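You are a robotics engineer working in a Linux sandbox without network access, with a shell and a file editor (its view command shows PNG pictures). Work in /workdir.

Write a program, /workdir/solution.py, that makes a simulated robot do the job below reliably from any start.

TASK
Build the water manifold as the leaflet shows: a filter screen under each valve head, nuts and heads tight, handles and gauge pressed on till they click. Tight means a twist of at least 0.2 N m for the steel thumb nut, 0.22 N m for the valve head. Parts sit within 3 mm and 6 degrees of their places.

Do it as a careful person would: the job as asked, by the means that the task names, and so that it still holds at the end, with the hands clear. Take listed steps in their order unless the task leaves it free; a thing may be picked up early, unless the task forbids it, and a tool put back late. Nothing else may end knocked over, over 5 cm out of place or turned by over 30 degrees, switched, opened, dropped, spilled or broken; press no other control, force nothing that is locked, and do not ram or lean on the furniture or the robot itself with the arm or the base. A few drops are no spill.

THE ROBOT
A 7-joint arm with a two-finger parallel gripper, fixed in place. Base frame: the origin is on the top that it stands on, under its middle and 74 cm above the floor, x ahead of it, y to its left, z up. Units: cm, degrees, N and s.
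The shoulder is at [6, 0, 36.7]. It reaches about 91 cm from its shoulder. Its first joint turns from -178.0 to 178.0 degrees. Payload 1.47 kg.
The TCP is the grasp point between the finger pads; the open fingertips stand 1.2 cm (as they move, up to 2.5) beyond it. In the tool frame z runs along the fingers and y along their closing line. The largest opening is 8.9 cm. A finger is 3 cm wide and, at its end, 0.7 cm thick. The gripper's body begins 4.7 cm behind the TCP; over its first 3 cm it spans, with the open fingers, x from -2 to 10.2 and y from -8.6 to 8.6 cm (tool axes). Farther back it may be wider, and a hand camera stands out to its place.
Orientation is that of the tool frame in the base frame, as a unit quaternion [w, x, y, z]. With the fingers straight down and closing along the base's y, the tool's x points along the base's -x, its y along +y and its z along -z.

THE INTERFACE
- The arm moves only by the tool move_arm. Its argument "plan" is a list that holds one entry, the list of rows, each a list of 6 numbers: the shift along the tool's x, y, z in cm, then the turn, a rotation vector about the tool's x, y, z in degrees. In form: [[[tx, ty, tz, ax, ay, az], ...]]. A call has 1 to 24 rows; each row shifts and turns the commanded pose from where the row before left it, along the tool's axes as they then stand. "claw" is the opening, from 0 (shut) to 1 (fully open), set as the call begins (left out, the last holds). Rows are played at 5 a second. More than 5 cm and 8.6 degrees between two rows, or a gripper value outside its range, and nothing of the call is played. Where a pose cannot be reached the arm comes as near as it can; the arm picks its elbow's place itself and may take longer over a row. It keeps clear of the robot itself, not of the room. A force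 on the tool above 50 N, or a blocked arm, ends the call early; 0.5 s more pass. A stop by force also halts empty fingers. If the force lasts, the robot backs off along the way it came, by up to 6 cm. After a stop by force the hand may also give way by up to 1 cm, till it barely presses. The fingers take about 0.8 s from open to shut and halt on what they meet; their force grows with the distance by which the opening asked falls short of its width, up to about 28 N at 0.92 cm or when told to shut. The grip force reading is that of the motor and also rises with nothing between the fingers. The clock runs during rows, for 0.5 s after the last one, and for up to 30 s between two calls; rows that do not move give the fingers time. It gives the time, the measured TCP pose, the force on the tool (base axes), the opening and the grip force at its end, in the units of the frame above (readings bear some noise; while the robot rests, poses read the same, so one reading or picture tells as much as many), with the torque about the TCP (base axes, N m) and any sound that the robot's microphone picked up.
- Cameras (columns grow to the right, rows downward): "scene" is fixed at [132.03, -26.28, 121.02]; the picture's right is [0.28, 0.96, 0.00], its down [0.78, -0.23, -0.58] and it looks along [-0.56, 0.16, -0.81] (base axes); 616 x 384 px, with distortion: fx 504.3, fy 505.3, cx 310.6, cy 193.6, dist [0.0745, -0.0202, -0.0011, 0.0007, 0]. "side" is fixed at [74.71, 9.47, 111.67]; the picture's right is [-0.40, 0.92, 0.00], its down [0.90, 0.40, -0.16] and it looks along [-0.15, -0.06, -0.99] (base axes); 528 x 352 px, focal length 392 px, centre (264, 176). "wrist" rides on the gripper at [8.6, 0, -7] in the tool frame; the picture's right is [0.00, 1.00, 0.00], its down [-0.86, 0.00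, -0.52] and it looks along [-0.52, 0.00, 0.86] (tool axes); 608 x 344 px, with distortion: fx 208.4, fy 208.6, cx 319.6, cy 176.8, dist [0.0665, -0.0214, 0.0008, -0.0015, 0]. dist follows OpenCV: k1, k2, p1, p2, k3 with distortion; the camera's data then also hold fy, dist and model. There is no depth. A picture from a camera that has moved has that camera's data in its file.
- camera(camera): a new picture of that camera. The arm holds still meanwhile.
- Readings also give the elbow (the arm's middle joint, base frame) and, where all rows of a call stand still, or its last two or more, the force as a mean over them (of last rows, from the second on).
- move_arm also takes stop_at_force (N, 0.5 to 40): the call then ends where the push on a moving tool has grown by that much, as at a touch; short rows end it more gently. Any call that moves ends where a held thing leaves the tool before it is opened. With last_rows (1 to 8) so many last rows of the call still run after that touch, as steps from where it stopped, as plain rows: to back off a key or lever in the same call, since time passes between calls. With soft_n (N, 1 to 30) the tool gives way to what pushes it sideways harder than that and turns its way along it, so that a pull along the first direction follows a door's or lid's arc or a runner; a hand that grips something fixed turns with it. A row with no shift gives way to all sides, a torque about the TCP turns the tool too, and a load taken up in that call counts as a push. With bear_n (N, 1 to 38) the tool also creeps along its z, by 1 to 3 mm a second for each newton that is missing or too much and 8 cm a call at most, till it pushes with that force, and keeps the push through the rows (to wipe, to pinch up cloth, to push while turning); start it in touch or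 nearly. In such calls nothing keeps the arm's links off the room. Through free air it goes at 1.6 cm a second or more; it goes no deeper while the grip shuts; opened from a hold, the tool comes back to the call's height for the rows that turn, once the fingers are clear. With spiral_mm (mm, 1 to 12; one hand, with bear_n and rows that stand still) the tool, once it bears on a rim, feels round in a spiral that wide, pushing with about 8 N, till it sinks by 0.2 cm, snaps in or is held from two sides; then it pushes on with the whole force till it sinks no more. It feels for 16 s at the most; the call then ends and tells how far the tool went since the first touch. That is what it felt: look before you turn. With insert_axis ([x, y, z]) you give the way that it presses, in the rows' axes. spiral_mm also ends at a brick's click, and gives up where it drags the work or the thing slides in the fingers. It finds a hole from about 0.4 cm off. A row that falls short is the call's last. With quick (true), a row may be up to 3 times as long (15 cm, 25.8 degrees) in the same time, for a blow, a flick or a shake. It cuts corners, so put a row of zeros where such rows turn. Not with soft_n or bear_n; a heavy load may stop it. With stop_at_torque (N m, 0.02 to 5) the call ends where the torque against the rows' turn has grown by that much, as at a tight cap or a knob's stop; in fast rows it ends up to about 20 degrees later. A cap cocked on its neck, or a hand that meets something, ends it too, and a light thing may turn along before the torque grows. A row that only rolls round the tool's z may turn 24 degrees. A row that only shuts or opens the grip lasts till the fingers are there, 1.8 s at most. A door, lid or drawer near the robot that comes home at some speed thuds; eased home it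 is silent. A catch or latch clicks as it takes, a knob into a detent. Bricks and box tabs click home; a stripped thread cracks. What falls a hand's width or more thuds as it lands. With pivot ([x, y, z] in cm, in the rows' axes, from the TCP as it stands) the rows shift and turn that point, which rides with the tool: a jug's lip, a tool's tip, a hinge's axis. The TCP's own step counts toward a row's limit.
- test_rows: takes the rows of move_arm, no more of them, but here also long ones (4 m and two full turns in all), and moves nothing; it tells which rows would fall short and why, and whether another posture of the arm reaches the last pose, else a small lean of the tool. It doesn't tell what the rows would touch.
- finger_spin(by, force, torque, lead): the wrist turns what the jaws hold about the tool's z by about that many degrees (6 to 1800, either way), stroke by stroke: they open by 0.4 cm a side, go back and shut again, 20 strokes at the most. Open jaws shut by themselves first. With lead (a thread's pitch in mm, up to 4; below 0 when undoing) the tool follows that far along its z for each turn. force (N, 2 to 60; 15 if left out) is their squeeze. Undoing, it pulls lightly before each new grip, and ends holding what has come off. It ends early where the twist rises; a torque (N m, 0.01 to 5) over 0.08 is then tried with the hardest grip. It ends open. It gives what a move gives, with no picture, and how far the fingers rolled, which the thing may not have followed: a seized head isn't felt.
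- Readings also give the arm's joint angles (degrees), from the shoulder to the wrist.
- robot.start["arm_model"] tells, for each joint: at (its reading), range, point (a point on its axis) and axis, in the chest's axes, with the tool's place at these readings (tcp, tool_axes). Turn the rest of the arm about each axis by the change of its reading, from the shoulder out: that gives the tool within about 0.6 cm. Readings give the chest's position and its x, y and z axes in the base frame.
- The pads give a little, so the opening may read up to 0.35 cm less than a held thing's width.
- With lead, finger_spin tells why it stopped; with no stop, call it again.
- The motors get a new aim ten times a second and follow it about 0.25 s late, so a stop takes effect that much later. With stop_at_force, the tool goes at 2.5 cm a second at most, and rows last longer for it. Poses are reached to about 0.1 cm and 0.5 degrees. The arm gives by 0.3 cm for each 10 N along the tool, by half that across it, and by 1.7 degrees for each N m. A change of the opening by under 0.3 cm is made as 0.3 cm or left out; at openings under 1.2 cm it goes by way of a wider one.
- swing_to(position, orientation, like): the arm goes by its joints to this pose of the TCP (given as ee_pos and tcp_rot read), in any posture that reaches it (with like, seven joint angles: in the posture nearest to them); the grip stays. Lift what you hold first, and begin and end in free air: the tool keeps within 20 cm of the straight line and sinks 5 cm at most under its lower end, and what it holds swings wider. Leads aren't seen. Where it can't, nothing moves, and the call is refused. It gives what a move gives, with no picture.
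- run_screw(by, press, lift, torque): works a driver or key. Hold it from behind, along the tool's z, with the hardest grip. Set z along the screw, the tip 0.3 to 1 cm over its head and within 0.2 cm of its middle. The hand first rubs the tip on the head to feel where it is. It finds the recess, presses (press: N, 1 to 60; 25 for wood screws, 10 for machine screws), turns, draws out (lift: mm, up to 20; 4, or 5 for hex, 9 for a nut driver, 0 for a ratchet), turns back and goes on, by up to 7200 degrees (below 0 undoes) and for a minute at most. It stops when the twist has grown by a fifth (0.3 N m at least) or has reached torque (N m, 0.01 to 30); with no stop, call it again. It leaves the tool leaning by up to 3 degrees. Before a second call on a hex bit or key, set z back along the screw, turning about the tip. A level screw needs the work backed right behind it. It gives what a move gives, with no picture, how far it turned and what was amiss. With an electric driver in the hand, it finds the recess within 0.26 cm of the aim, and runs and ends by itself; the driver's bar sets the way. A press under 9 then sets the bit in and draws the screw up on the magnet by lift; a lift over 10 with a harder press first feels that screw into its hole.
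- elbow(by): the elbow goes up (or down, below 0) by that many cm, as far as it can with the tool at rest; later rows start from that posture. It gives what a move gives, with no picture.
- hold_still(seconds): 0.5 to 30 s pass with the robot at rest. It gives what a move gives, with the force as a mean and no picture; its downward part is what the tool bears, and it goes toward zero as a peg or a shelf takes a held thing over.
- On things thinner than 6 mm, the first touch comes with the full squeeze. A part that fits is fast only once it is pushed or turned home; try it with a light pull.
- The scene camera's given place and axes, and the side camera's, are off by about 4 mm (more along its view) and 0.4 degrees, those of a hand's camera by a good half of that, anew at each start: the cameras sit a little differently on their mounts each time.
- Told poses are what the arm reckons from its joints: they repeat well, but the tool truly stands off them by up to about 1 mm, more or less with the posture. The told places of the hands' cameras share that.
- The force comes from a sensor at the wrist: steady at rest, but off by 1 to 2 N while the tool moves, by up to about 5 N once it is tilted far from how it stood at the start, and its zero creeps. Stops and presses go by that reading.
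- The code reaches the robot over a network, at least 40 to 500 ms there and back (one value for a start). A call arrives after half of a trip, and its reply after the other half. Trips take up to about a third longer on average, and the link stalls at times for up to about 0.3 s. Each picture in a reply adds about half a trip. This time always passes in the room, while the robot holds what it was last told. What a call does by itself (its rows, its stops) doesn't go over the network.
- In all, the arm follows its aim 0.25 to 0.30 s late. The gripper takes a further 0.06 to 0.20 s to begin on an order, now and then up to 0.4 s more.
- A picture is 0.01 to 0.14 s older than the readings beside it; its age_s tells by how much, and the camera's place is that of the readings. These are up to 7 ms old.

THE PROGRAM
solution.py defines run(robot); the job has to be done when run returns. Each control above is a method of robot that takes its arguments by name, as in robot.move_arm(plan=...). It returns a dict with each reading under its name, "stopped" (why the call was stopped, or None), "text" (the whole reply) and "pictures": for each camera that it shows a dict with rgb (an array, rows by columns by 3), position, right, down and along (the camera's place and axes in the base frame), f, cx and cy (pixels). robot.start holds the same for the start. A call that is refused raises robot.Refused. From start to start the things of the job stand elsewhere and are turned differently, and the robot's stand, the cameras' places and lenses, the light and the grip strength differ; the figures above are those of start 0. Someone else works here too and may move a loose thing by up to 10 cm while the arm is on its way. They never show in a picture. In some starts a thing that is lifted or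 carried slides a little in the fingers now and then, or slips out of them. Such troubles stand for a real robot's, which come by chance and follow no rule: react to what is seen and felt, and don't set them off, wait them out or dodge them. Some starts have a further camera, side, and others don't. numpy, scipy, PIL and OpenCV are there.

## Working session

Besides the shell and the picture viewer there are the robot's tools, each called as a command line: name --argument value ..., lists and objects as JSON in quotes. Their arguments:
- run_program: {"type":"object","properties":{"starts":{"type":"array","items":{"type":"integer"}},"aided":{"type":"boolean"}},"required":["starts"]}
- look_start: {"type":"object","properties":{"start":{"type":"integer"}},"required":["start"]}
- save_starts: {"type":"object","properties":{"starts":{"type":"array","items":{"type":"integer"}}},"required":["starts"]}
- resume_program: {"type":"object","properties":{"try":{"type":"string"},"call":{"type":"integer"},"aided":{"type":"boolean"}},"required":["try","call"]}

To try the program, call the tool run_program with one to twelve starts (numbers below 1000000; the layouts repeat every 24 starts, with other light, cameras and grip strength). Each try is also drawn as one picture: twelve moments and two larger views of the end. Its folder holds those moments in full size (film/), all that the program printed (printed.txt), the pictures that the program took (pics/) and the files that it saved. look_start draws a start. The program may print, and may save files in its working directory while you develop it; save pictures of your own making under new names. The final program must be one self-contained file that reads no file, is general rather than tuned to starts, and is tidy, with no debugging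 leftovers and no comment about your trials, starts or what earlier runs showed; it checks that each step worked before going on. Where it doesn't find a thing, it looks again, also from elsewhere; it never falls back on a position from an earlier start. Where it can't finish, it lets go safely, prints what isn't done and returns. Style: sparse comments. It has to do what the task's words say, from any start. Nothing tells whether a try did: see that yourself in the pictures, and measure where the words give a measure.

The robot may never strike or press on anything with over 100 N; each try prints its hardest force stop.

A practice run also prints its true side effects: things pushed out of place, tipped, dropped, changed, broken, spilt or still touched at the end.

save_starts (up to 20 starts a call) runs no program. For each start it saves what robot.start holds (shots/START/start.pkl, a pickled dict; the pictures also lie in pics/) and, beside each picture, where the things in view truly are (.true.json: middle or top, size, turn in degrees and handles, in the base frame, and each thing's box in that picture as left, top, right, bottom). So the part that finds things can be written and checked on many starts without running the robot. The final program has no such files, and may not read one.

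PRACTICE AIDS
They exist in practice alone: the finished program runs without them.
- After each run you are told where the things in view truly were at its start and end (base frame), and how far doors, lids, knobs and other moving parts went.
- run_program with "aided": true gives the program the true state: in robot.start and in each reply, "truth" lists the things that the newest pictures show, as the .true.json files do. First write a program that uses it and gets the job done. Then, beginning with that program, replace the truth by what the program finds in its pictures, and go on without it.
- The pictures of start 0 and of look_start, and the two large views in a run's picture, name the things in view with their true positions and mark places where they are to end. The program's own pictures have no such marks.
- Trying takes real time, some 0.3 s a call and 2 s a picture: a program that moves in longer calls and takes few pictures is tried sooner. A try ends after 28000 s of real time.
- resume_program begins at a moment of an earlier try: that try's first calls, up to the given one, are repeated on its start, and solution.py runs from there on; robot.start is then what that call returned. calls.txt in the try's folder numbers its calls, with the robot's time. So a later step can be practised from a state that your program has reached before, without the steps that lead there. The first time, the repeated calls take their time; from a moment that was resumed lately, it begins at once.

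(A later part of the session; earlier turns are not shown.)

```bash
cd /workdir && grep -n -B8 -A3 'passed its limit' runs/037_start144/log.txt | cut -c1-220; echo; grep -h -B3 'heard: snap' runs/037_start15[01]/log.txt | cut -c1-140 | head -60
```

```text
370-142    align [-0.04  0.01 -0.05] 0.55
371-142    confirm 0.47 [ 0.02  0.05 10.6 ] 15.91 
372-142     lower 0.05 [0.1 0. ] t 1625.5 B [ 5.42 -4.39 14.01] F [0.3, 0.0, 0.8] gap 1.56 stopped in row 10: touch
373-142     press t 1626.9 B [ 5.43 -4.37 14.  ] F [0.1, 0.2, 4.0] gap 1.59 
374-142     press t 1628.3 B [ 5.4  -4.39 13.99] F [-2.4, 0.7, 10.6] gap 1.59 
375-142     press t 1629.8 B [ 5.4  -4.42 13.98] F [-4.0, 1.1, 15.2] gap 1.64 
376-142     press t 1631.2 B [ 5.4  -4.42 13.97] F [-4.7, 1.5, 19.2] gap 1.64 
377-142     press t 1632.5 B [ 5.4  -4.46 13.98] F [-7.5, 1.5, 25.8] gap 1.68 
378:142     press t 1635.0 B [ 5.41 -4.4  13.87] F [-1.3, -0.3, 2.8] gap 1.56 stopped in row 3: the force on the tool passed its limit at 50 N (the readings are from after the stop) heard: snap
379-143    align [-0.05 -0.01 -0.06] 0.54
380-143    confirm 0.48 [ 0.01 -0.01 10.5 ] 16.22 
381-143 == step 17 blue handle (-5.5, -4.4) call 480 t 1636.6 wall 2168 cpu 139 mem 351 things 20

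140     press t 1609.0 B [ 5.51  4.38 13.98] F [-7.4, -1.9, 21.2] gap 1.6 
140     press t 1610.4 B [ 5.51  4.38 13.97] F [-8.9, -2.2, 28.2] gap 1.6 
140     press t 1611.8 B [ 5.52  4.35 13.97] F [-10.9, -2.8, 33.4] gap 1.64 
140     press t 1613.5 B [ 5.54  4.37 13.86] F [-11.2, -2.9, 38.5] gap 1.64  heard: snap
--
149     press t 1673.0 B [-5.47  4.34 14.  ] F [-1.2, -0.1, 2.6] gap 1.6 
149     press t 1674.4 B [-5.48  4.35 13.98] F [-3.0, 0.0, 8.8] gap 1.6 
149     press t 1675.8 B [-5.49  4.35 13.98] F [-5.0, 0.1, 13.6] gap 1.6 
149     press t 1677.3 B [-5.48  4.4  13.88] F [-8.3, 0.2, 19.6] gap 1.64  heard: snap
--
156     press t 1734.9 B [ 5.37 -4.39 14.01] F [-4.9, -2.2, 13.9] gap 1.56 
156     press t 1736.3 B [ 5.36 -4.41 13.99] F [-8.2, -3.3, 21.2] gap 1.56 
156     press t 1737.7 B [ 5.37 -4.42 13.98] F [-8.2, -3.7, 24.7] gap 1.6 
156     press t 1739.2 B [ 5.4  -4.4  13.85] F [-8.2, -4.1, 27.3] gap 1.6  heard: snap
--
163     press t 1789.7 B [-5.55 -4.53 13.97] F [-7.3, -0.7, 16.5] gap 1.56 
163     press t 1791.1 B [-5.54 -4.54 13.96] F [-8.5, -1.0, 21.8] gap 1.6 
163     press t 1792.5 B [-5.54 -4.54 13.96] F [-8.8, -0.9, 25.1] gap 1.6 
163     press t 1794.0 B [-5.53 -4.54 13.86] F [-10.7, -0.9, 27.7] gap 1.6  heard: snap
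--
170     press t 1841.4 B [-0.22 -4.5  12.06] F [-1.3, -0.4, 3.0] gap 2.6 
170     press t 1842.8 B [-0.22 -4.51 12.05] F [-3.0, -0.9, 9.1] gap 2.6 
170     press t 1844.3 B [-0.23 -4.52 12.04] F [-4.8, -1.1, 13.2] gap 2.6 
170     press t 1845.7 B [-0.23 -4.5  11.97] F [-6.8, -1.5, 16.5] gap 2.64  heard: snap
--
148     press t 1587.3 B [ 5.55  4.44 13.97] F [-2.9, 2.6, 11.4] gap 1.6 
148     press t 1588.6 B [ 5.52  4.41 13.96] F [-4.7, 3.2, 16.2] gap 1.64 
148     press t 1589.9 B [ 5.53  4.4  13.95] F [-6.0, 3.1, 22.0] gap 1.68 
148     press t 1592.1 B [ 5.44  4.35 13.84] F [-6.6, 2.6, 25.7] gap 1.16  heard: snap
--
157     press t 1656.7 B [-5.41  4.42 13.92] F [-8.4, 4.1, 26.1] gap 1.64 
157     press t 1658.0 B [-5.41  4.43 13.92] F [-10.1, 4.6, 29.9] gap 1.64 
157     press t 1659.5 B [-5.43  4.47 13.91] F [-10.8, 4.8, 34.7] gap 1.68 
157     press t 1661.0 B [-5.41  4.45 13.82] F [-11.4, 5.2, 36.7] gap 1.68  heard: snap
--
166     press t 1715.2 B [ 5.43 -4.36 13.94] F [-3.8, 1.8, 9.2] gap 1.6 
166     press t 1716.5 B [ 5.43 -4.38 13.93] F [-5.5, 2.3, 14.6] gap 1.6 
166     press t 1717.8 B [ 5.43 -4.39 13.94] F [-7.6, 2.4, 19.1] gap 1.6 
166     press t 1719.1 B [ 5.46 -4.37 13.82] F [-8.2, 1.8, 23.1] gap 1.6  heard: snap
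--
175     press t 1781.6 B [-5.5  -4.42 13.93] F [-1.8, 1.5, 8.6] gap 1.6 
175     press t 1783.0 B [-5.52 -4.42 13.94] F [-3.8, 2.0, 12.3] gap 1.6 
175     press t 1784.3 B [-5.52 -4.44 13.93] F [-5.9, 2.7, 16.3] gap 1.64 
175     press t 1785.6 B [-5.51 -4.46 13.84] F [-6.8, 3.4, 20.1] gap 1.64  heard: snap
--
182     press t 1834.9 B [-0.07 -4.56 12.02] F [-4.4, 1.5, 14.2] gap 2.67 
182     press t 1836.7 B [-0.15 -4.7  11.98] F [-3.6, 2.8, 17.5] gap 2.6 
182     press t 1838.0 B [-0.16 -4.71 11.97] F [-5.6, 3.0, 22.0] gap 2.65 
182     press t 1839.8 B [-0.1  -4.71 11.93] F [-1.0, 2.4, 3.0] gap 2.6 stopped in row 3: the held thing left the tool heard: snap
```

View /workdir/runs/037_start144/film.png

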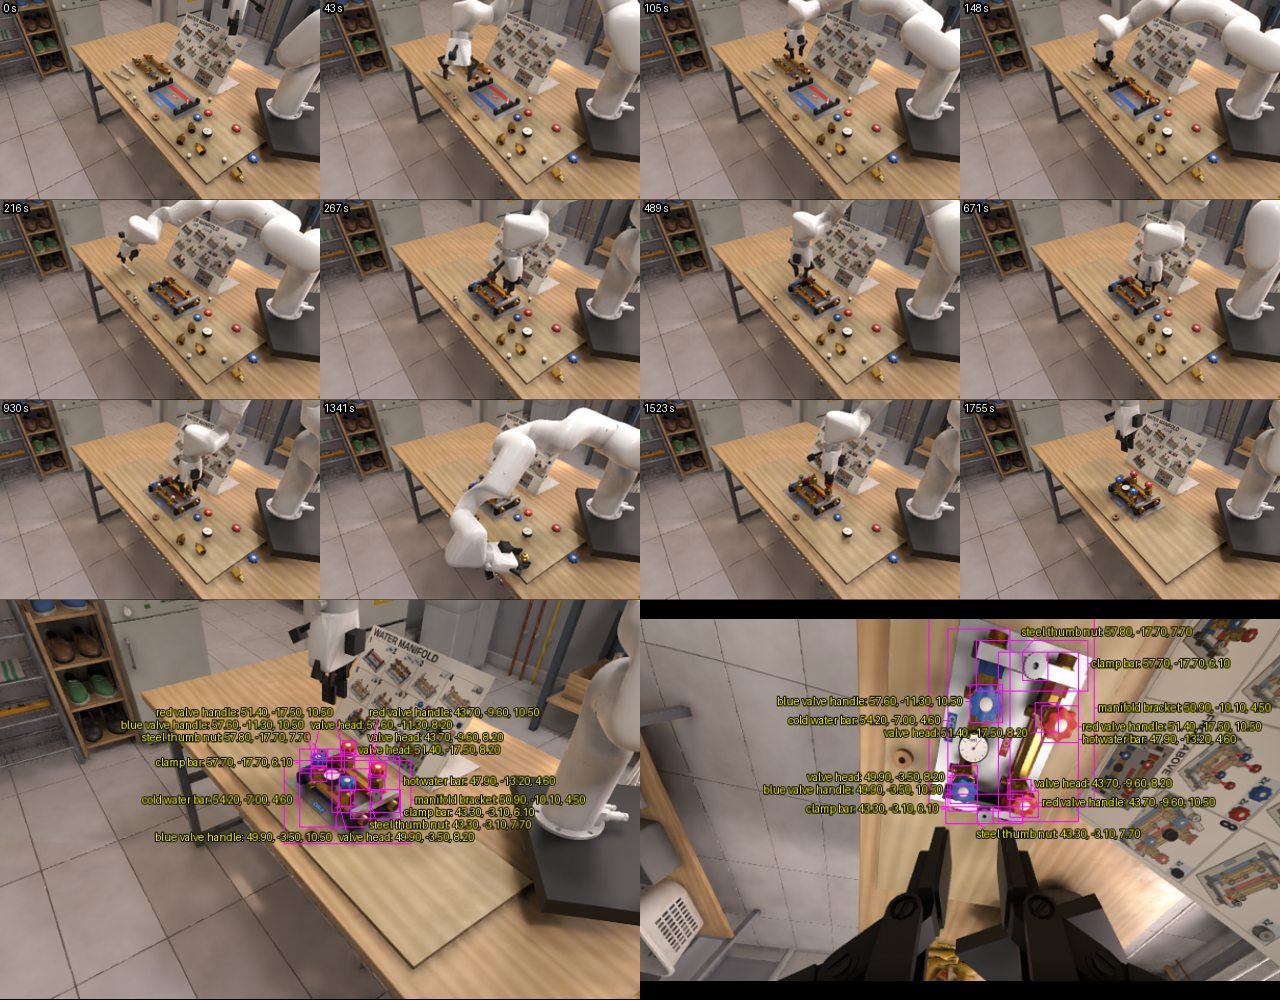

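```bash
cd /workdir && ls runs/037_start146 | grep -v '^w[0-9]\|^ck' ; ls runs/037_start146/film | head -20; ls runs/037_start146/pics | tail -5; cat shots/2/pics/*scene*.true.json | head -c 1500
```

```text
calls.txt
film
film.png
log.txt
pics
printed.txt
solution.py
trace.pkl
00_0s.png
01_30s.png
02_48s.png
03_106s.png
04_145s.png
05_192s.png
06_230s.png
07_288s.png
08_464s.png
09_668s.png
10_798s.png
11_946s.png
377_wrist.png
379_wrist.json
379_wrist.png
385_wrist.json
385_wrist.png
{"time_s": 0.0, "things": [{"name": "manifold bracket", "centre": [30.1, 29.2, 4.5], "size": [27.0, 18.0, 6.5], "yaw": 93.0, "tilt": 0, "foot_top_z": [1.2, 7.7], "box": [292, 163, 393, 230]}, {"name": "hot water bar", "centre": [22.1, -7.8, 3.2], "size": [25.0, 4.3, 4.3], "yaw": -75.0, "tilt": 1, "foot_top_z": [0.7, 5.6], "box": [267, 126, 326, 152]}, {"name": "cold water bar", "centre": [29.8, -0.1, 3.4], "size": [25.0, 4.3, 4.3], "yaw": 93.0, "tilt": 0, "foot_top_z": [1.2, 5.5], "box": [267, 135, 318, 170]}, {"name": "clamp bar", "centre": [37.5, -4.5, 1.9], "size": [1.5, 13.2, 1.4], "yaw": -177.0, "tilt": 0, "foot_top_z": [1.2, 2.6], "box": [251, 146, 276, 166]}, {"name": "clamp bar", "centre": [47.0, -12.9, 1.7], "size": [1.5, 13.2, 1.4], "yaw": 22.0, "tilt": 9, "foot_top_z": [0.0, 3.5], "box": [209, 150, 243, 160]}, {"name": "filter screen", "centre": [45.4, 73.1, 1.3], "size": [1.5, 1.5, 2.6], "yaw": 43.0, "tilt": 0, "foot_top_z": [0.0, 2.6], "box": [410, 304, 418, 317]}, {"name": "filter screen", "centre": [40.5, 58.5, 2.5], "size": [1.5, 1.5, 2.6], "yaw": 56.0, "tilt": 0, "foot_top_z": [1.2, 3.8], "box": [382, 256, 389, 267]}, {"name": "steel thumb nut", "centre": [46.0, 33.3, 2.1], "size": [2.5, 2.5, 1.8], "yaw": -68.0, "tilt": 0, "foot_top_z": [1.2, 3.0], "box": [303, 214, 312,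 224]}, {"name": "steel thumb nut", "centre": [48.5, 9.1, 2.1], "size": [2.5, 2.5, 1.8], "yaw": 9.0, "tilt": 0, "foot_top_z": [1.2, 3.0], "box": [251, 179, 259, 188]}, {"name": "valve head", "
```

View /workdir/runs/037_start146/film.png

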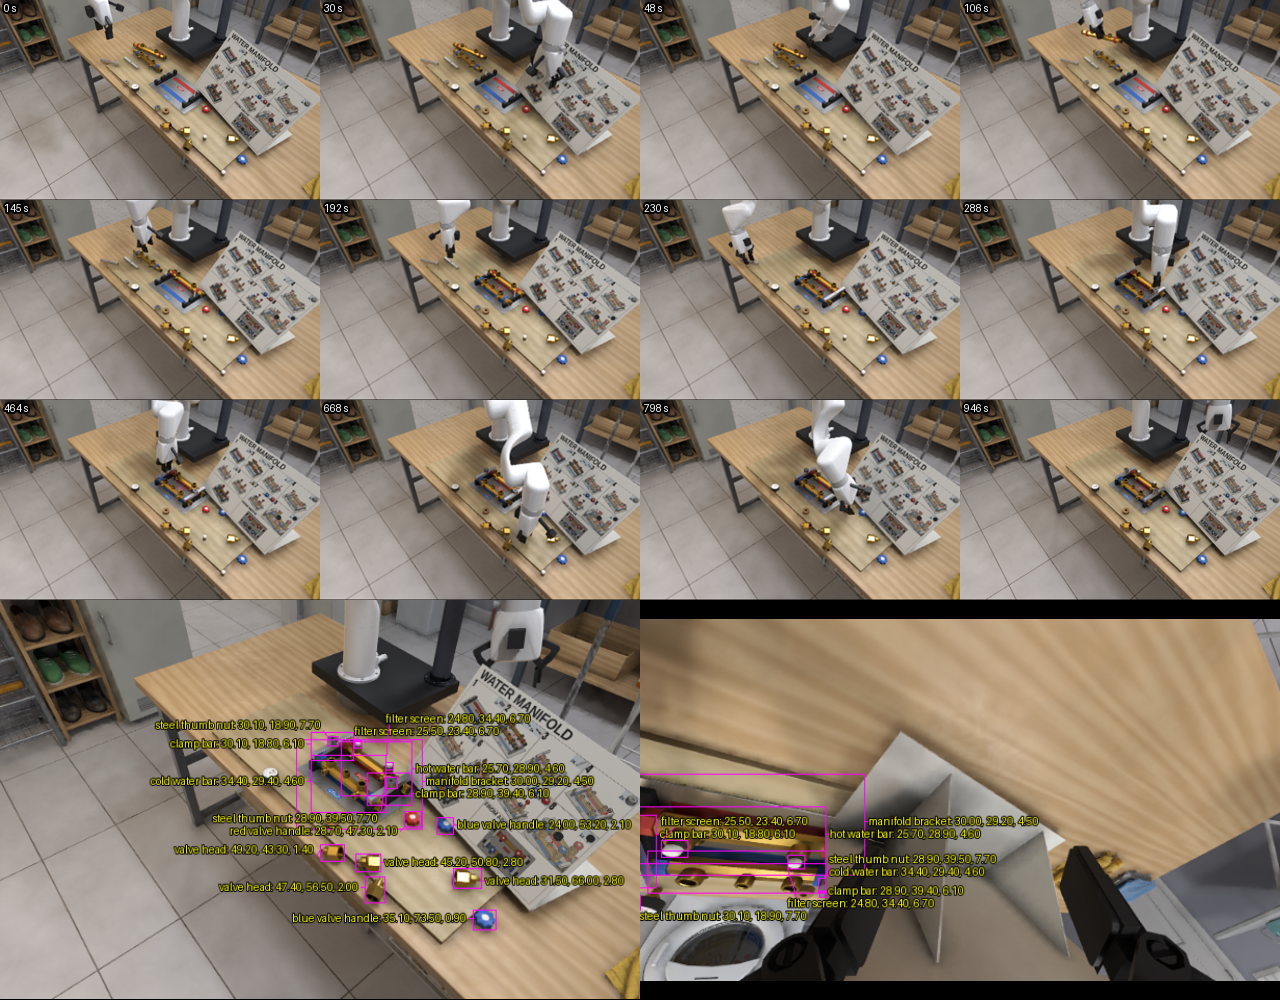

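```bash
cd /workdir && ls -d runs/019* runs/020* runs/021*; for d in runs/021*; do ls $d | head -30; tail -40 $d/solution.py | cut -c1-220; cat $d/printed.txt | cut -c1-400 | head -40; done
```

```text
runs/019_start4
runs/020_start4
runs/021_start2
calls.txt
film
film.png
log.txt
pics
printed.txt
solution.py
trace.pkl
w000.pkl
            return r
        return call
def checkpoint(job,steps):
    sc,r=job.scene,job.arm.robot; i=len(STEPS)-len(steps)
    note('== step',i,steps[0][0].name,steps[0][1:],'call',r.n,'t',job.arm.reply['t'],'wall',round(time.time()-T0),'cpu',round(time.process_time()),'mem',resource.getrusage(0).ru_maxrss//1000,'things',len(sc.things))
    pickle.dump(dict(t=job.arm.reply['t'],pos=job.arm.tool[:3,3],call=r.n,step=i,start={k:v for k,v in r.start.items() if k!='pictures'},err=job.eyes.mount_error,bench=sc.bench,bracket=sc.bracket,leaflet=sc.leaflet,thing
def resumed(job,steps):
    JOB[0]=job; c=job.arm.robot.ck
    if c is None: return
    K={k.name:k for f in FAMILIES for k in f}; sc=job.scene
    sc.bench,sc.bracket,sc.leaflet,job.eyes.mount_error=c['bench'],c['bracket'],c['leaflet'],c['err']
    for n,T,f in c['things']: sc.things.append(Thing(K[n],T)); sc.things[-1].fitted=f
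    del steps[:c['step']]; job.eyes.survey=lambda:None
def keep_view(eyes,view,reply):
    TRUTH[:]=reply.get('truth') or []; sc=eyes.scene; load=eyes.arm.load
    d=dict(truth=reply.get('truth'),png=cv2.imencode('.png',view.rgb)[1],told=view.told,pose=view.pose,tool=view.tool,gap=eyes.arm.opening,joints=eyes.arm.joints,t=eyes.arm.reply['t'],focal=view.focal,centre=view.centre,
      things=[(t.kind.name,t.pose,t.fitted) for t in sc.things],load=(sc.things.index(load[0]),load[1]) if load else None)
    pickle.dump(d,open('w%03d.pkl'%len(VIEWS),'wb')); VIEWS.append(0)
def versus(T,frame=None):
    if not TRUTH: return ''
    t=min(TRUTH,key=lambda t:length(t['centre']-T[:3,3])); d=t['centre']-T[:3,3]
    if length(d)>3: return '?'
    return '%s %s tilt %s/%.0f'%(t['name'][-6:],np.round(d if frame is None else d@frame[:3,:3],2),t['tilt'],angle(T[:3,2],Z))
def note(*a):
    print('%3d'%(len(VIEWS)-1),*[np.round(x,2) if isinstance(x,(np.ndarray,float)) else x for x in a],file=open('log.txt','a'))
def say(tag,arm,*more):
    r=arm.reply; B=arm.scene.bracket
    note('    '+tag,*more,'t',r['t'],'B',apply(inverse(B),r['ee_pos']) if B is not None else '','F',r['force'],'gap',r['finger_gap'],(r['stopped'] or '').split(';')[0].replace('the force on the tool changed by as much as

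def run(robot):
    robot = Counting(robot)
    job=Job(robot); arm,sc=job.arm,job.scene
    c=pickle.load(open('/workdir/tmp/det2.pkl','rb'))
    sc.bench,sc.bracket,sc.leaflet=c['bench'],c['bench'],c['leaflet']; L=sc.leaflet
    note('shoulder',apply(inverse(L),SHOULDER),'leaflet in bench',(inverse(sc.bench)@L)[:3,3],heading((inverse(sc.bench)@L)[:3,0]))
    arm.line(shifted(arm.tool, max(0, 40 - arm.tool[2, 3]) * Z), 4.5)
    for eye,at in (((0,32,24),(0,6,1)),((-12,30,20),(-8,5,1)),((10,30,20),(8,5,1)),((-31,12,17),(-15,5,1)),((22,28,20),(15,5,1))):
        tools=[pose(apply(L,eye)+up*Z,frame(apply(L,at)-apply(L,eye)-up*Z,turn(Z,a)@X))@inverse(CAMERA_MOUNT) for up in (0,4,8) for a in range(0,360,20)]
        if job.eyes.go_to_any(tools,np.repeat([0,3,6],18)):
            job.eyes.snap(); note([(t['name'],apply(inverse(L),t['centre']).round(1).tolist(),t['tilt']) for t in TRUTH if apply(inverse(L),t['centre'])[1]>0])
```

```bash
cd /workdir && cat src/p1_parts.py; cat runs/021_start2/log.txt | cut -c1-400; ls runs/021_start2/pics
```

```text
# ---------------------------------------------------------------- the things of the job

MAT_TOP = 1.2
MAT_SPAN = (-42, 42, -18, 14)
TABLE_EDGE, TABLE_BACK = -22.3, 46
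BAR_Y, STUD_X, PORT_X, PORT_TOP = 4.4, 10.3, 5.5, 2.7
SEAT_Z, SADDLE_TOP, STUD_TOP = 2.7, 4.6, 7.7
ON_OUTLETS = 28  # the roll of a bar that leans on its side outlets
HALF_TURN = flat_pose(0, 0, 0, 180)
ALONG_X = pose(rotation=turn(Y, 90))


def twice(*solids):
    return [*solids, *(s.at(HALF_TURN) for s in solids)]


def hole(radius, z, way=1):
    return drum(radius, z, z + 0.02 * way, "hole", sides=16)


def bracket_shape():
    saddle = twice(box(9.52, 11.1, -7.18, 7.18, 1.7, SEAT_Z, "black"),
                   box(9.52, 11.1, -3.0, 3.0, SEAT_Z, SADDLE_TOP, "black"),
                   box(9.52, 11.1, 5.8, 7.18, SEAT_Z, SADDLE_TOP, "black"),
                   box(9.52, 11.1, -7.18, -5.8, SEAT_Z, SADDLE_TOP, "black"),
                   drum(0.27, SADDLE_TOP, STUD_TOP, "steel", sides=12).at(pose((STUD_X, 0, 0))))
    return Shape(box(-13.45, 13.45, -9.45, 8.45, MAT_TOP, 1.7, "steel"), box(-8.5, 8.5, 3.2, 5.6, 1.7, 1.72, "red"),
                 box(-8.5, 8.5, -5.6, -3.2, 1.7, 1.72, "blue"), *LABELS, *saddle)


def bar_shape(colour):
    def octagon(flat, x0, x1, paint):
        return drum(flat / np.cos(np.pi / 8), x0, x1, paint, sides=8, phase=22.5).at(ALONG_X)

    solids = [octagon(1.3, -11.3, 11.3, "brass"),
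              *twice(octagon(1.6, 8.1, 9.4, colour), drum(1.2, 11.3, 12.48, "brass").at(ALONG_X))]
    for x in (-PORT_X, PORT_X):
        solids += [s.at(pose((x, 0, 0))) for s in (drum(1.18, 0.6, PORT_TOP, "brass"), hole(0.83, PORT_TOP))]
        solids.append(drum(0.7, 1.3, 2.7, "brass").at(pose((x, 0, 0.2), turn(X, 90))))
    if colour == "blue":
        solids += [drum(0.86, 1.1, PORT_TOP, "brass"), hole(0.56, PORT_TOP)]
    return Shape(*solids)


def handle_shape(colour):
    ring = np.array([turn(Z, a) @ (1.83, y, 0) for a in (0, 90, 180, 270) for y in (-0.15, 0.15)])
    lobes = Solid(ring - 0.4 * Z, ring + 0.9 * Z, True, colour)
    return Shape(lobes, lobes.at(flat_pose(0, 0, 0, 45)), drum(0.9, -0.9, -0.4, colour),
                 drum(0.71, 0.9, 0.94, "white"), hole(0.38, -0.9, -1))


LABELS = box(-2.2, 2.2, 0.3, 1.7, 1.7, 1.72, "red"), box(-2.2, 2.2, -8.9, -7.5, 1.7, 1.72, "blue")
BRACKET = bracket_shape()
HOT_BAR, COLD_BAR = bar_shape("red"), bar_shape("blue")
CLAMP = Shape(box(-6.6, 6.6, -0.75, 0.75, -0.7, 0.7, "steel"), hole(0.35, 0.7), hole(0.35, -0.7, -1))
NUT = Shape(drum(1.23, -0.4, 0.89, "steel"), drum(0.73, -0.89, -0.4, "steel"), hole(0.29, 0.89), hole(0.29, -0.89, -1))
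SCREEN = Shape(drum(0.74, -0.6, 0.6, "mesh"), *(drum(0.75, 0.6 * s, 1.3 * s, "white", top=0.65) for s in (1, -1)))
HEAD = Shape(drum(1.79, -2.45, -0.2, "brass", sides=6, phase=30), drum(1.58, -0.2, 0.15, "brass", top=1.44),
             drum(1.02, 0.15, 1.32, "brass"), drum(0.34, 1.32, 2.42, "brass"), hole(1.28, -2.45, -1))
RED_HANDLE, BLUE_HANDLE = handle_shape("red"), handle_shape("blue")
GAUGE = Shape(drum(1.98, 0.4, 2.0, "black"), drum(1.83, 2.0, 2.04, "white"), drum(0.74, -0.3, 0.4, "brass"),
              drum(0.47, -2.0, -0.3, "brass"))
RING = Shape(drum(1.6, -0.7, 0.7, "brown"), hole(0.55, 0.7))


def resting(tilts, yaws, spins=(0,), about=Y):
    return [turn(Z, yaw) @ turn(about, tilt) @ turn(Z, spin) for tilt in tilts for yaw in yaws for spin in spins]


class Kind:
    """A sort of part.

    paint and rests: its telling colour and the ways it may lie.
    width and band: its width in the jaws and the span of its z that they may hold.
    floor: the lowest z of the part that the fingertips may reach at its seat.
    heights: its height where it would meet the seat's rim, where it is entered, and where it is home.
    """

    def __init__(self, name, shape, count, paint, rests, width=0, band=(), floor=0, heights=(0, 0, 0), thread=None):
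        self.name, self.shape, self.count, self.paint, self.rests = name, shape, count, paint, rests
        self.width, self.band, self.floor, self.thread = width, band, floor, thread
        self.rim, self.entered, self.home = heights
        self.long = shape.radius > 4
        self.yaws = (0, 20, 40) if shape is HEAD else (0,)
        self.faces = (0, -90) if shape is CLAMP else (0, -45, -90, -180, -230) if self.long else (0,)

    def face(self, T):
        """The roll that goes with the face on which a bar in this pose lies; 0 where it is the right way up."""
        return min(self.faces, key=lambda face: abs(wrap(roll_of(T) - face, 180 if self.shape is CLAMP else 360)))


Thread = collections.namedtuple("Thread", "lead torque")
ROUND, FINE = range(0, 360, 20), range(0, 360, 6)
HOT, COLD = (Kind(name, shape, 1, "brass", resting([0], FINE), 2.6, (-0.7, 0.55), -1.7, (5.9, 4.1, 4.1))
             for name, shape in (("hot bar", HOT_BAR), ("cold bar", COLD_BAR)))
CLAMPS = Kind("clamp bar", CLAMP, 2, "pale", resting([0, 90], FINE[:30], about=X) + resting([10], FINE),
              1.5, (-0.5, 0.7), -1.2, (8.4, 6.1, 6.1))
NUTS = Kind("thumb nut", NUT, 2, "pale", resting([0, 180], [0]) + resting([90], ROUND),
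            2.4, (-0.4, 0.89), -0.65, (8.6, 8.3, 7.7), Thread(1.0, 0.28))
SCREENS = Kind("filter screen", SCREEN, 4, "pale", resting([0], [0]) + resting([90], ROUND[:9]),
               1.5, (0.2, 1.3), -0.8, (8.1, 6.7, 6.7))
HEADS = Kind("valve head", HEAD, 4, "brass", resting([0], ROUND[:3]) + resting([65, 90, 110, 130], ROUND, [30]),
             3.6, (-1.7, -0.2), -2.2, (9.25, 8.95, 8.2), Thread(2.0, 0.31))
REDS, BLUES = (Kind(paint + " handle", shape, 2, paint, resting([0, 180], [0, 15, 30]) + resting([30, 90], ROUND),
                    3.7, (-0.4, 0.9), -1.6, (11.5, 10.6, 10.5))
               for paint, shape in (("red", RED_HANDLE), ("blue", BLUE_HANDLE)))
GAUGES = Kind("gauge", GAUGE, 1, "pale", resting([0, 180], [0]) + resting([55, 90], ROUND),
              3.9, (0.4, 2.0), -1.0, (8.8, 7.58, 7.35))
RINGS = Kind("ring", RING, 1, "brown", resting([0], [0]))
FAMILIES = [(HOT, COLD), (GAUGES,), (CLAMPS,), (REDS,), (BLUES,), (HEADS,), (RINGS,), (NUTS, SCREENS)]

BENCH = Shape(box(-150, 150, TABLE_EDGE, 60, -4, 0), box(*MAT_SPAN, 0, MAT_TOP))
LEAFLET = Shape(Solid([(-21.1, 0, 0.4), (21.1, 0, 0.4), (21.1, 0.05, 0.4), (-21.1, 0.05, 0.4)],
                      [(-21.1, 15.1, 26.5), (21.1, 15.1, 26.5), (21.1, 15.15, 26.5), (-21.1, 15.15, 26.5)]))
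LEAFLET_STAND = Shape(Solid([(-21.2, -0.3, 0), (21.2, -0.3, 0), (21.2, 17, 0), (-21.2, 17, 0)],
                            [(-21.2, 15.1, 26.7), (21.2, 15.1, 26.7), (21.2, 17, 26.7), (-21.2, 17, 26.7)]))
SHOULDER = np.array([6.0, 0.0, 36.7])
STAND = Shape(box(-18, 12.5, -13.3, 22.2, 6.8, 10), drum(10, 0, 7, sides=12),
              drum(6.4, 10, 12, sides=12).at(pose((6, 0, 0))),
              drum(5.2, 12, 32, sides=12).at(pose((6, 0, 0))),
              drum(3.5, 10, 120, sides=12).at(pose((-10.9, 16.5, 0))))
CAMERA_MOUNT = pose((8.55, 0, -7.03), frame((-0.517, 0, 0.856), Y))


@functools.lru_cache(None)
def hand_model(gap):
    """The hand's shape and points on its edges, in the tool frame."""
    tip, inner = tip_depth(gap), gap / 2
    wedge = Solid(slab(1.55, inner, inner + 2.9, tip - 6), slab(1.55, inner, inner + 0.7, tip))
    shape = Shape(*twice(wedge, *finger_solids(gap)[2:4]),
                  box(-2, 2, -3, 3, -7.7, -4.7), box(-3.9, 3.9, -5.5, 5.5, -15, -7.7),
                  box(-5.6, -3.9, -2, 2, -14.5, -8), box(3.9, 8, -1.2, 1.2, -14.5, -8),
                  box(-2.2, 2.2, -2.2, 2.2, -2.7, 0).at(CAMERA_MOUNT), drum(4.4, -26, -15, sides=8))
    return shape, np.vstack([shape.corners, shape.wire(2.0)])
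 -1 shoulder [-52.63   1.52  36.7 ] leaflet in bench [20.3   3.92  0.  ] -22.12
  0 []
000_scene.json
000_scene.png
000_side.json
000_side.png
000_wrist.json
000_wrist.png
003_wrist.json
003_wrist.png
```

```bash
cd /workdir && cat src/p5_look.py
```

```text
# ---------------------------------------------------------------- looking

def joint_time(a, b):
    """About the seconds that the arm takes between postures."""
    return (np.abs(a - b) / np.array([25, 25, 40, 35, 43, 43, 43])).max(-1)


def awkwardness(joints):
    elbow, twist, bend, roll = joints[:, 3:].T
    near_limits = ramp(np.abs(roll), 135, 170) + 1.5 * ramp(-elbow, -55, -33) + ramp(-bend, 68, 88)
    return np.abs(twist) / 70 + near_limits + 1.5 * ramp(elbow, 155, 172) + 0.4 * ramp(-np.abs(bend), -18, -5)


def downward(yaw):
    return turn(Z, yaw) @ frame(-Z, X)


def in_sight(view, shape, T, others):
    sight = view.eye - T[:3, 3]
    if length(sight) > 36 or unit(sight)[2] < 0.55 or not view.shows(view.project(T[:3, 3])):
        return False
    whole = shape.visible_edges(apply(inverse(T), view.eye), 1.5 / view.scale(T[:3, 3]))[0]
    return len(outline(view, shape, T, others)[0]) > 0.65 * len(whole)


class Eyes:
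    """Takes pictures and keeps the scene up to date."""

    def __init__(self, robot, arm, scene):
        self.robot, self.arm, self.scene = robot, arm, scene
        self.mount_error = np.eye(4)
        self.clarity = 0  # the share of a true outline that this camera shows

    def snap(self):
        reply = self.robot.camera(camera="wrist")
        view = View(reply["pictures"]["wrist"], self.arm.tool, self.arm.opening)
        view.pose = view.told @ self.mount_error
        keep_view(self, view, reply)  #DEV
        return view

    def go_to_any(self, tools, costs):
        joints, usable = self.arm.kin.postures(tools)
        costs = np.asarray(costs) + joint_time(joints, self.arm.joints) + 1.5 * awkwardness(joints)
        if self.scene.bench is not None:
            hand = apply_each(inverse(self.scene.bench) @ tools, np.outer((0, -24), Z))
            usable &= hand[..., 1].max(1) < TABLE_BACK - 6
        opening = None if self.arm.load else WIDEST
        free = (i for i in np.argsort(costs) if usable[i] and self.arm.room(joints[i], [WIDEST]) > 2.2)
        return any(self.arm.travel(joints[i], opening) for i in itertools.islice(free, 4))

    def look_at(self, point, reach, slant=0, side=None, skip=()):
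        """A picture from about this far and this slant, if wanted from a given side; none if out of reach."""
        tools, costs = [], []
        around = point + level_grid([-1, 1], [-1, 1], 0).reshape(-1, 3)
        bodies = [(shape, inverse(T)) for shape, T in self.scene.near(point, 12, skip) + self.scene.furniture()]
        for lean, bearing in [(0, 0), *itertools.product((15, 30, 45), range(0, 360, 45))]:
            tilt = turn(turn(Z, bearing) @ Y, lean)
            eye = point + reach * tilt @ Z
            hidden = np.any([shape.hides(apply(back, eye), apply(back, around)) for shape, back in bodies], 0).mean()
            aside = 0 if side is None else abs(wrap(bearing - side)) / 30 if lean else 4
            for back, yaw in itertools.product((0, 5, 11), range(0, 360, 30)):
                tools.append(pose(eye + back * tilt @ Z, tilt @ downward(yaw)) @ inverse(CAMERA_MOUNT))
                costs.append(abs(lean - slant) / 8 + angle(tools[-1][:3, 2], -Z) / 40 + aside + back / 3 + 8 * hidden)
        return [self.snap()] if self.go_to_any(tools, costs) else []

    def search_bracket(self, views):
        """The bracket's rough pose, from these views or else from new ones, and the views."""
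        bracket = spot_bracket(views)
        for bearing in (-45, 0, 45, 90, -90):
            if bracket is not None:
                break
            place = SHOULDER + turn(Z, bearing) @ [45, 0, 0]
            if self.go_to_any([pose(place, downward(bearing + a)) for a in (-90, 0, 90)], 0):
                views = [View(self.robot.camera(camera="scene")["pictures"]["scene"]), self.snap()] + views[:3]
                bracket = spot_bracket(views[:2])
        if bracket is None:
            raise Hopeless("the bracket is nowhere to be seen")
        return bracket, views

    def circle_bracket(self, far_views):
        """Views of the bracket from above with the hand turned different ways; finds the leaflet on the way."""
        scene, views = self.scene, []
        bearing, way = heading(scene.bracket[:3, 3] - SHOULDER), np.copysign(1, -self.arm.joints[6])
        for height, yaw in ((34, 120), (17, 90), (17, 0), (17, -90)):
            if len(views) < 2:
                scene.leaflet = find_leaflet(far_views + views, scene.bench, scene.leaflet)
            tools = [pose(apply(scene.bracket, (0, -y, height + up)), downward(bearing + way * yaw))
                     for y in (2, 7, 12) for up in (0, 5, 10)]
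            if self.go_to_any(tools, 3 * np.arange(len(tools))):
                views.append(self.snap())
        return views

    def survey(self):
        """Finds the bracket, calibrates the hand camera on it and looks for the parts."""
        arm, scene = self.arm, self.scene
        arm.line(shifted(arm.tool, max(0, 35 - arm.tool[2, 3]) * Z), 4.5)
        at_start = [View(p) for name, p in self.robot.start["pictures"].items() if name != "wrist"]
        for at_hand in (at_start, [], []):
            scene.bracket, far_views = self.search_bracket(at_hand)
            scene.bench = scene.bracket
            views = self.circle_bracket(far_views)
            if len(views) > 2:
                self.mount_error, bracket = calibrate(views, place_bracket(views[:2], [scene.bracket]))
                shares = [support([v], BRACKET, bracket, scene.furniture()) for v in views]
                note('calibrated', np.array(shares))  #DEV
                if min(shares) > 0.3:
                    break
        else:
            raise Hopeless("the bracket can't be seen well from above")
        self.clarity = np.mean(shares)
        scene.bench = scene.bracket = bracket
        scene.leaflet = find_leaflet(far_views + views, bracket, scene.leaflet)
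        views += self.sweep(27)
        scene.leaflet = find_leaflet(views, bracket, scene.leaflet)
        find_missing(views, scene)

    def sweep(self, reach, slant=0):
        places = ((20, 8), (38, 2), (42, -14), (20, -18), (0, -20), (-20, -18), (-38, -12), (-38, 6), (-18, 10))
        return [v for x, y in places for v in self.look_at(apply(self.scene.bench, (x, y, 6)), reach - 4, slant)]

    def review(self, views):
        """Forgets the loose things that these views fail to show where they were."""
        scene = self.scene
        for thing in [t for t in scene.things if not t.fitted]:
            shape, T = thing.kind.shape, thing.pose
            others = scene.near(T[:3, 3], shape.radius + 10, (thing,)) + scene.furniture()
            seeing = [v for v in views if in_sight(v, shape, T, others)]
            if seeing and support(seeing, shape, T, others) < 0.1:
                note('   forget', thing.kind.name, T[:3, 3], support(seeing, shape, T, others))  #DEV
                scene.forget(thing)

    def inspect(self, thing):
        """Looks closely at a thing and corrects its kind and pose; tells whether it is there."""
        scene, point = self.scene, thing.pose[:3, 3]
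        family = next(f for f in FAMILIES if thing.kind in f)
        reach = 23 if thing.kind.long else 17
        views = self.look_at(point, reach, 15, skip=(thing,))
        if not views:
            thing.failures += 1
            raise Trouble(f"the {thing.kind.name} can't be looked at")
        side = heading(views[0].eye - point)
        best = NOTHING
        for turns in ((150,), (-90, 70)):
            for by in turns:
                views += self.look_at(point, reach, 33, side + by, (thing,))
            scene.things.remove(thing)
            self.review(views)
            sightings = [Sighting(v, scene) for v in views]
            spot = np.r_[point[:2], scene.ground(point[None])]
            kinds = [k for k in family if scene.lacks(k) or scene.loose(k)]
            matches = (recognise(sightings, scene, k, spot, [thing.pose] * (k is thing.kind)) for k in kinds)
            best = max(matches, key=merit)
            if scene.ground(apply(thing.pose, thing.kind.shape.corners)).max() > MAT_TOP:
                best = max(best, trace_fallen(views, scene, thing.kind, point, 2), key=merit)
            scene.things.append(thing)
            if best.support > SURE - 0.05 or best.support < 0.12:
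                break
        note('   inspect', thing.kind.name, len(views), best.merit, best.support, best.kind and best.kind.name, best.kind and versus(best.pose))  #DEV
        if best.support < LIKELY or best.merit < LEAST_MERIT:
            scene.forget(thing)
            find_missing(views, scene, [family], LIKELY + 0.08, 4)
            return False
        thing.kind, thing.pose, thing.support = best.kind, scene.settled(best.kind, best.pose), best.support
        find_missing(views, scene, least=SURE - 0.08, tries=2)
        return True

    def search(self, kind, effort):
        """Looks for a part of this kind: first round where one was last seen, then everywhere."""
        scene = self.scene
        family = next(f for f in FAMILIES if kind in f)
        note('   search', kind.name, effort)  #DEV
        if effort == 0 and kind in scene.last_seen:
            centre = scene.last_seen[kind] * (1, 1, 0) + 5 * Z
            views = [v for side in (0, 120, 240) for v in self.look_at(centre + 6 * turn(Z, side) @ X, 23, 15, side)]
            on_work = [centre] if BRACKET.gap(apply(inverse(scene.bracket), centre)) < 5 else []
        else:
            on_work = apply(scene.bracket, [(-7, 2, 12), (0, -5, 12), (7, 2, 12)])
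            views = self.sweep(24 + 4 * (effort % 3), 15 * (effort % 2))
            views += [v for spot in on_work for v in self.look_at(spot, 15)]
        self.review(views)
        find_missing(views, scene, [family], SURE - 0.08)
        for spot in on_work:
            if scene.lacks(kind) and (fallen := trace_fallen(views[-3:], scene, kind, spot, 9 - 3 * kind.long)).kind:
                scene.things.append(Thing(kind, fallen.pose))
        find_missing(views, scene, [family])
        for spot in likely_spots([Sighting(v, scene) for v in views], scene, kind)[:2 + effort]:
            if scene.loose(kind):
                break
            closer = [v for side in (0, 180) for v in self.look_at(spot + 1.5 * Z, 17, 20, side + 60 * effort)]
            find_missing(closer, scene, [family], tries=3)

    def locate(self, kind):
        """A loose part of this kind, freshly seen from close by."""
        efforts = iter(range(4))
        if self.scene.lacks(kind) and kind in self.scene.last_seen:
            self.search(kind, next(efforts))
        for _ in range(12):
            if not self.scene.loose(kind):
                if (effort := next(efforts, None)) is None:
                    break
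                self.search(kind, effort)
                continue
            thing = min(self.scene.loose(kind), key=lambda t: (t.failures, distance(t.pose, self.arm.tool)))
            if self.inspect(thing) and thing.kind is kind:
                return thing
        raise Hopeless(f"no {kind.name} is to be found")

    def examine(self, kind, seat):
        """The part that has come to lie in or on a seat, as seen from three sides; None if the seat is empty."""
        scene, shape = self.scene, kind.shape
        place = scene.bracket @ seat @ pose(kind.entered * Z)
        former = [t for t in scene.loose(kind) if distance(t.pose, place) < 2.5]
        views = [v for side in (0, 120, 240) for v in self.look_at(place[:3, 3], 17 + 6 * kind.long, 30, side, former)]
        if not views:
            raise Trouble(f"the seat of the {kind.name} can't be looked at")
        seen = self.align(views, place[:3, 3], [(shape, place)])
        for thing in former:
            scene.forget(thing)
        others = scene.near(place[:3, 3], shape.radius + 8)
        starts = [seen @ seat @ flat_pose(0, 0, z, yaw)
                  for z in np.linspace(kind.home, kind.rim, 3) for yaw in kind.yaws]
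        fits = [(refit(views, shape, T, others, cm=0.2, degrees=20), 1) for T in starts]
        fits += [(fit(views, shape, functools.partial(nudged, T), [0.1, 0.1, 0.1, 1e-3, 1e-3, 0.2], others), 1.15)
                 for T in starts]
        caught = [seen @ seat @ flat_pose(0, 0, kind.rim - 0.4, side) @ pose(0.3 * X, turn(Y, 27))
                  for side in range(0, 360, 60) if not kind.long]
        fits += [(refit(views, shape, T, others, cm=0.3, degrees=20), 0.9) for T in caught]
        T = max(fits, key=lambda f: f[1] * support(views, shape, f[0], others))[0]
        note('   examine', kind.name, len(views), support(views, shape, T, others), (inverse(seen @ seat) @ T)[:3, 3], angle(T[:3, 2], Z), versus(T))  #DEV
        if support(views, shape, T, others) < 0.3 or self.port_empty(views, kind, T):
            return None
        scene.things.append(Thing(kind, scene.bracket @ inverse(seen) @ T))
        return scene.things[-1]

    def port_empty(self, views, kind, T):
        """A bare port has much the outline of a screen in it, but not its white top."""
        top = T[:3, 3] + 1.3 * T[:3, 2] + level_grid(*[(-0.3, 0, 0.3)] * 2, 0)
        colours = [sample(mat_colours(v, self.scene.bench), v.project(top)) for v in views]
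        return kind is SCREENS and paint_match(np.array(colours), "white").mean() < 0.5

    def recheck(self, thing):
        """The thing's pose as seen from here, if it is still in its place."""
        view, shape = self.snap(), thing.kind.shape
        others = self.scene.near(thing.pose[:3, 3], shape.radius + 8, (thing,))
        slack = [0.3, 0.3, 0.02 if thing.kind.long else 1e-4]
        T = fit([view], shape, sliding(thing.pose), slack, others)
        note('   recheck', twist_between(thing.pose, T)[:3], support([view], shape, T, others), versus(T))  #DEV
        if support([view], shape, T, others) < max(0.55 * thing.support, 0.15):
            raise Trouble(f"the {thing.kind.name} isn't where it was")
        return T

    def measure_hold(self, view, taken):
        """Corrects the load's pose in the fingers where the view shows that it has slid since it was taken."""
        arm = self.arm
        thing, hold = arm.load
        shape, expected = thing.kind.shape, arm.tool @ hold
        marks = edge_support(view, shape, expected)

        def slid(start, x):
            across, along, pitch = start + x
            return arm.tool @ nudged(hold, np.array([across, 0, along, 0, pitch, 0]))

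        def doubt(T):
            slide = twist_between(arm.tool @ taken, T)
            size = 0.08 * length(slide[:3]) ** 2 + 0.15 * max(0, slide[2]) + 0.25 * length(slide[3:])
            return size * min(1, marks.sum() / (0.35 * len(marks) + 1))

        def gain(T):
            found = edge_support(view, shape, T)
            return (found.sum() - marks.sum()) / max(len(found), len(marks), 1) + doubt(expected) - doubt(T)

        starts = [(0, 0, 0), twist_between(hold, taken)[::2], *itertools.product((-1.2, 0, 1.2), [0], (-0.2, 0.2)),
                  *itertools.product((-0.6, 0, 0.6), (-0.4, 0.4, 1), [0])]
        fits = [fit([view], shape, functools.partial(slid, start), [0.4, 0.4, 0.1]) for start in starts]
        best = max(fits, key=lambda T: gain(T) + 0.04 * (T is fits[0]))
        pixels = length(view.project(apply(best, shape.corners)) - view.project(apply(expected, shape.corners)))
        slip = twist_between(hold, inverse(arm.tool) @ best)  #DEV
        note('   hold', gain(best) > 0.08 and pixels.mean() > 1.6, 'slip', slip[[0, 2]], np.degrees(slip[4]), 'sup', marks.mean(), gain(best), 'px', pixels.mean(), 'true', versus(arm.tool @ hold, arm.tool))  #DEV
        if gain(best) > 0.08 and pixels.mean() > 1.6:
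            arm.load = thing, inverse(arm.tool) @ best

    def align(self, views, point, others):
        """The bracket's pose as these views show it round a point."""
        scene = self.scene
        shape = scene.assembly(point)
        T = fit(views, shape, functools.partial(nudged, scene.bracket), [0.3, 0.3, 0.1, 1e-4, 1e-4, 0.004], others)
        note('   align', twist_between(scene.bracket, T)[:3], support(views, shape, T, others))  #DEV
        if support(views, shape, T, others) < 0.5 * self.clarity or distance(T, scene.bracket) > 0.4:
            raise Displaced("the bracket isn't where it was")
        return T

    def refind_bracket(self):
        """Looks for the bracket, with what is fitted to it, round its former place."""
        scene = self.scene
        centre = apply(scene.bracket, MAT_TOP * Z)
        views = [v for side in (0, 120, 240) for v in self.look_at(centre + 8 * Z, 24, 15, side)]
        shape = scene.assembly(centre + 30 * Z)
        bare = Scene()
        bare.bench, bare.leaflet = scene.bench, scene.leaflet
        marks = Shape(*(s for s in shape.solids if s.colour in ("steel", "black", "brass")))
        patch = Patch([Sighting(v, bare) for v in views], Kind("bracket", marks, 1, "pale", []), centre, 14)
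        if patch.views:
            turned = (scene.bracket @ flat_pose(0, 0, 0, yaw) for yaw in range(-80, 81, 4))
            rough = max(map(patch.best_shift, turned), key=operator.itemgetter(0))[1]
            close = place_bracket(views, [scene.bracket, rough], shape)
            found = fit(views, shape, sliding(close), [0.5, 0.5, 0.05])
            if distance(found, scene.bracket) < 0.15:
                self.clarity *= 0.85
            scene.move_bracket(found)
            note('   refound', (inverse(scene.bench) @ scene.bracket)[:3, 3], support(views, shape, scene.bracket))  #DEV

    def confirm(self, thing, seat):
        """Checks in a picture that a part sits in its seat; returns its pose as seen from here."""
        scene, kind, view = self.scene, thing.kind, self.snap()
        place = seat @ pose(np.clip(thing.pose[2, 3], kind.home, kind.entered) * Z)
        seen = self.align([view], thing.pose[:3, 3], [(kind.shape, scene.bracket @ place)])
        others = scene.near(thing.pose[:3, 3], kind.shape.radius + 8, (thing,))
        fits = [fit([view], kind.shape, sliding(seen @ place @ flat_pose(0, 0, 0, yaw)), [0.3, 0.3, 0.2], others)
                for yaw in kind.yaws]
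        share, T = max(((support([view], kind.shape, T, others), T) for T in fits), key=lambda pair: pair[0])
        note('   confirm', share, (inverse(seen @ seat) @ T)[:3, 3], heading((inverse(seen @ seat) @ T)[:3, 0]), versus(T))  #DEV
        if share < 0.25 or self.port_empty([view], kind, T) or not sits(kind, inverse(seen @ seat) @ T):
            raise Trouble(f"the {kind.name} doesn't sit in its place")
        thing.pose = scene.bracket @ inverse(seen) @ T
        return T


def sits(kind, T):
    """Whether a pose, taken in its seat's frame, is that of a seated part."""
    upright = abs(T[2, 2]) if kind in (CLAMPS, SCREENS) else T[2, 2]
    askew = wrap(heading(T[:3, 0]), 180 if kind is CLAMPS else 360) if kind.long else 0
    return (length(T[:2, 3]) < 0.3 and kind.home - 0.3 < T[2, 3] < kind.entered + 0.3
            and upright > np.cos(np.radians(6)) and abs(askew) < 5)
```

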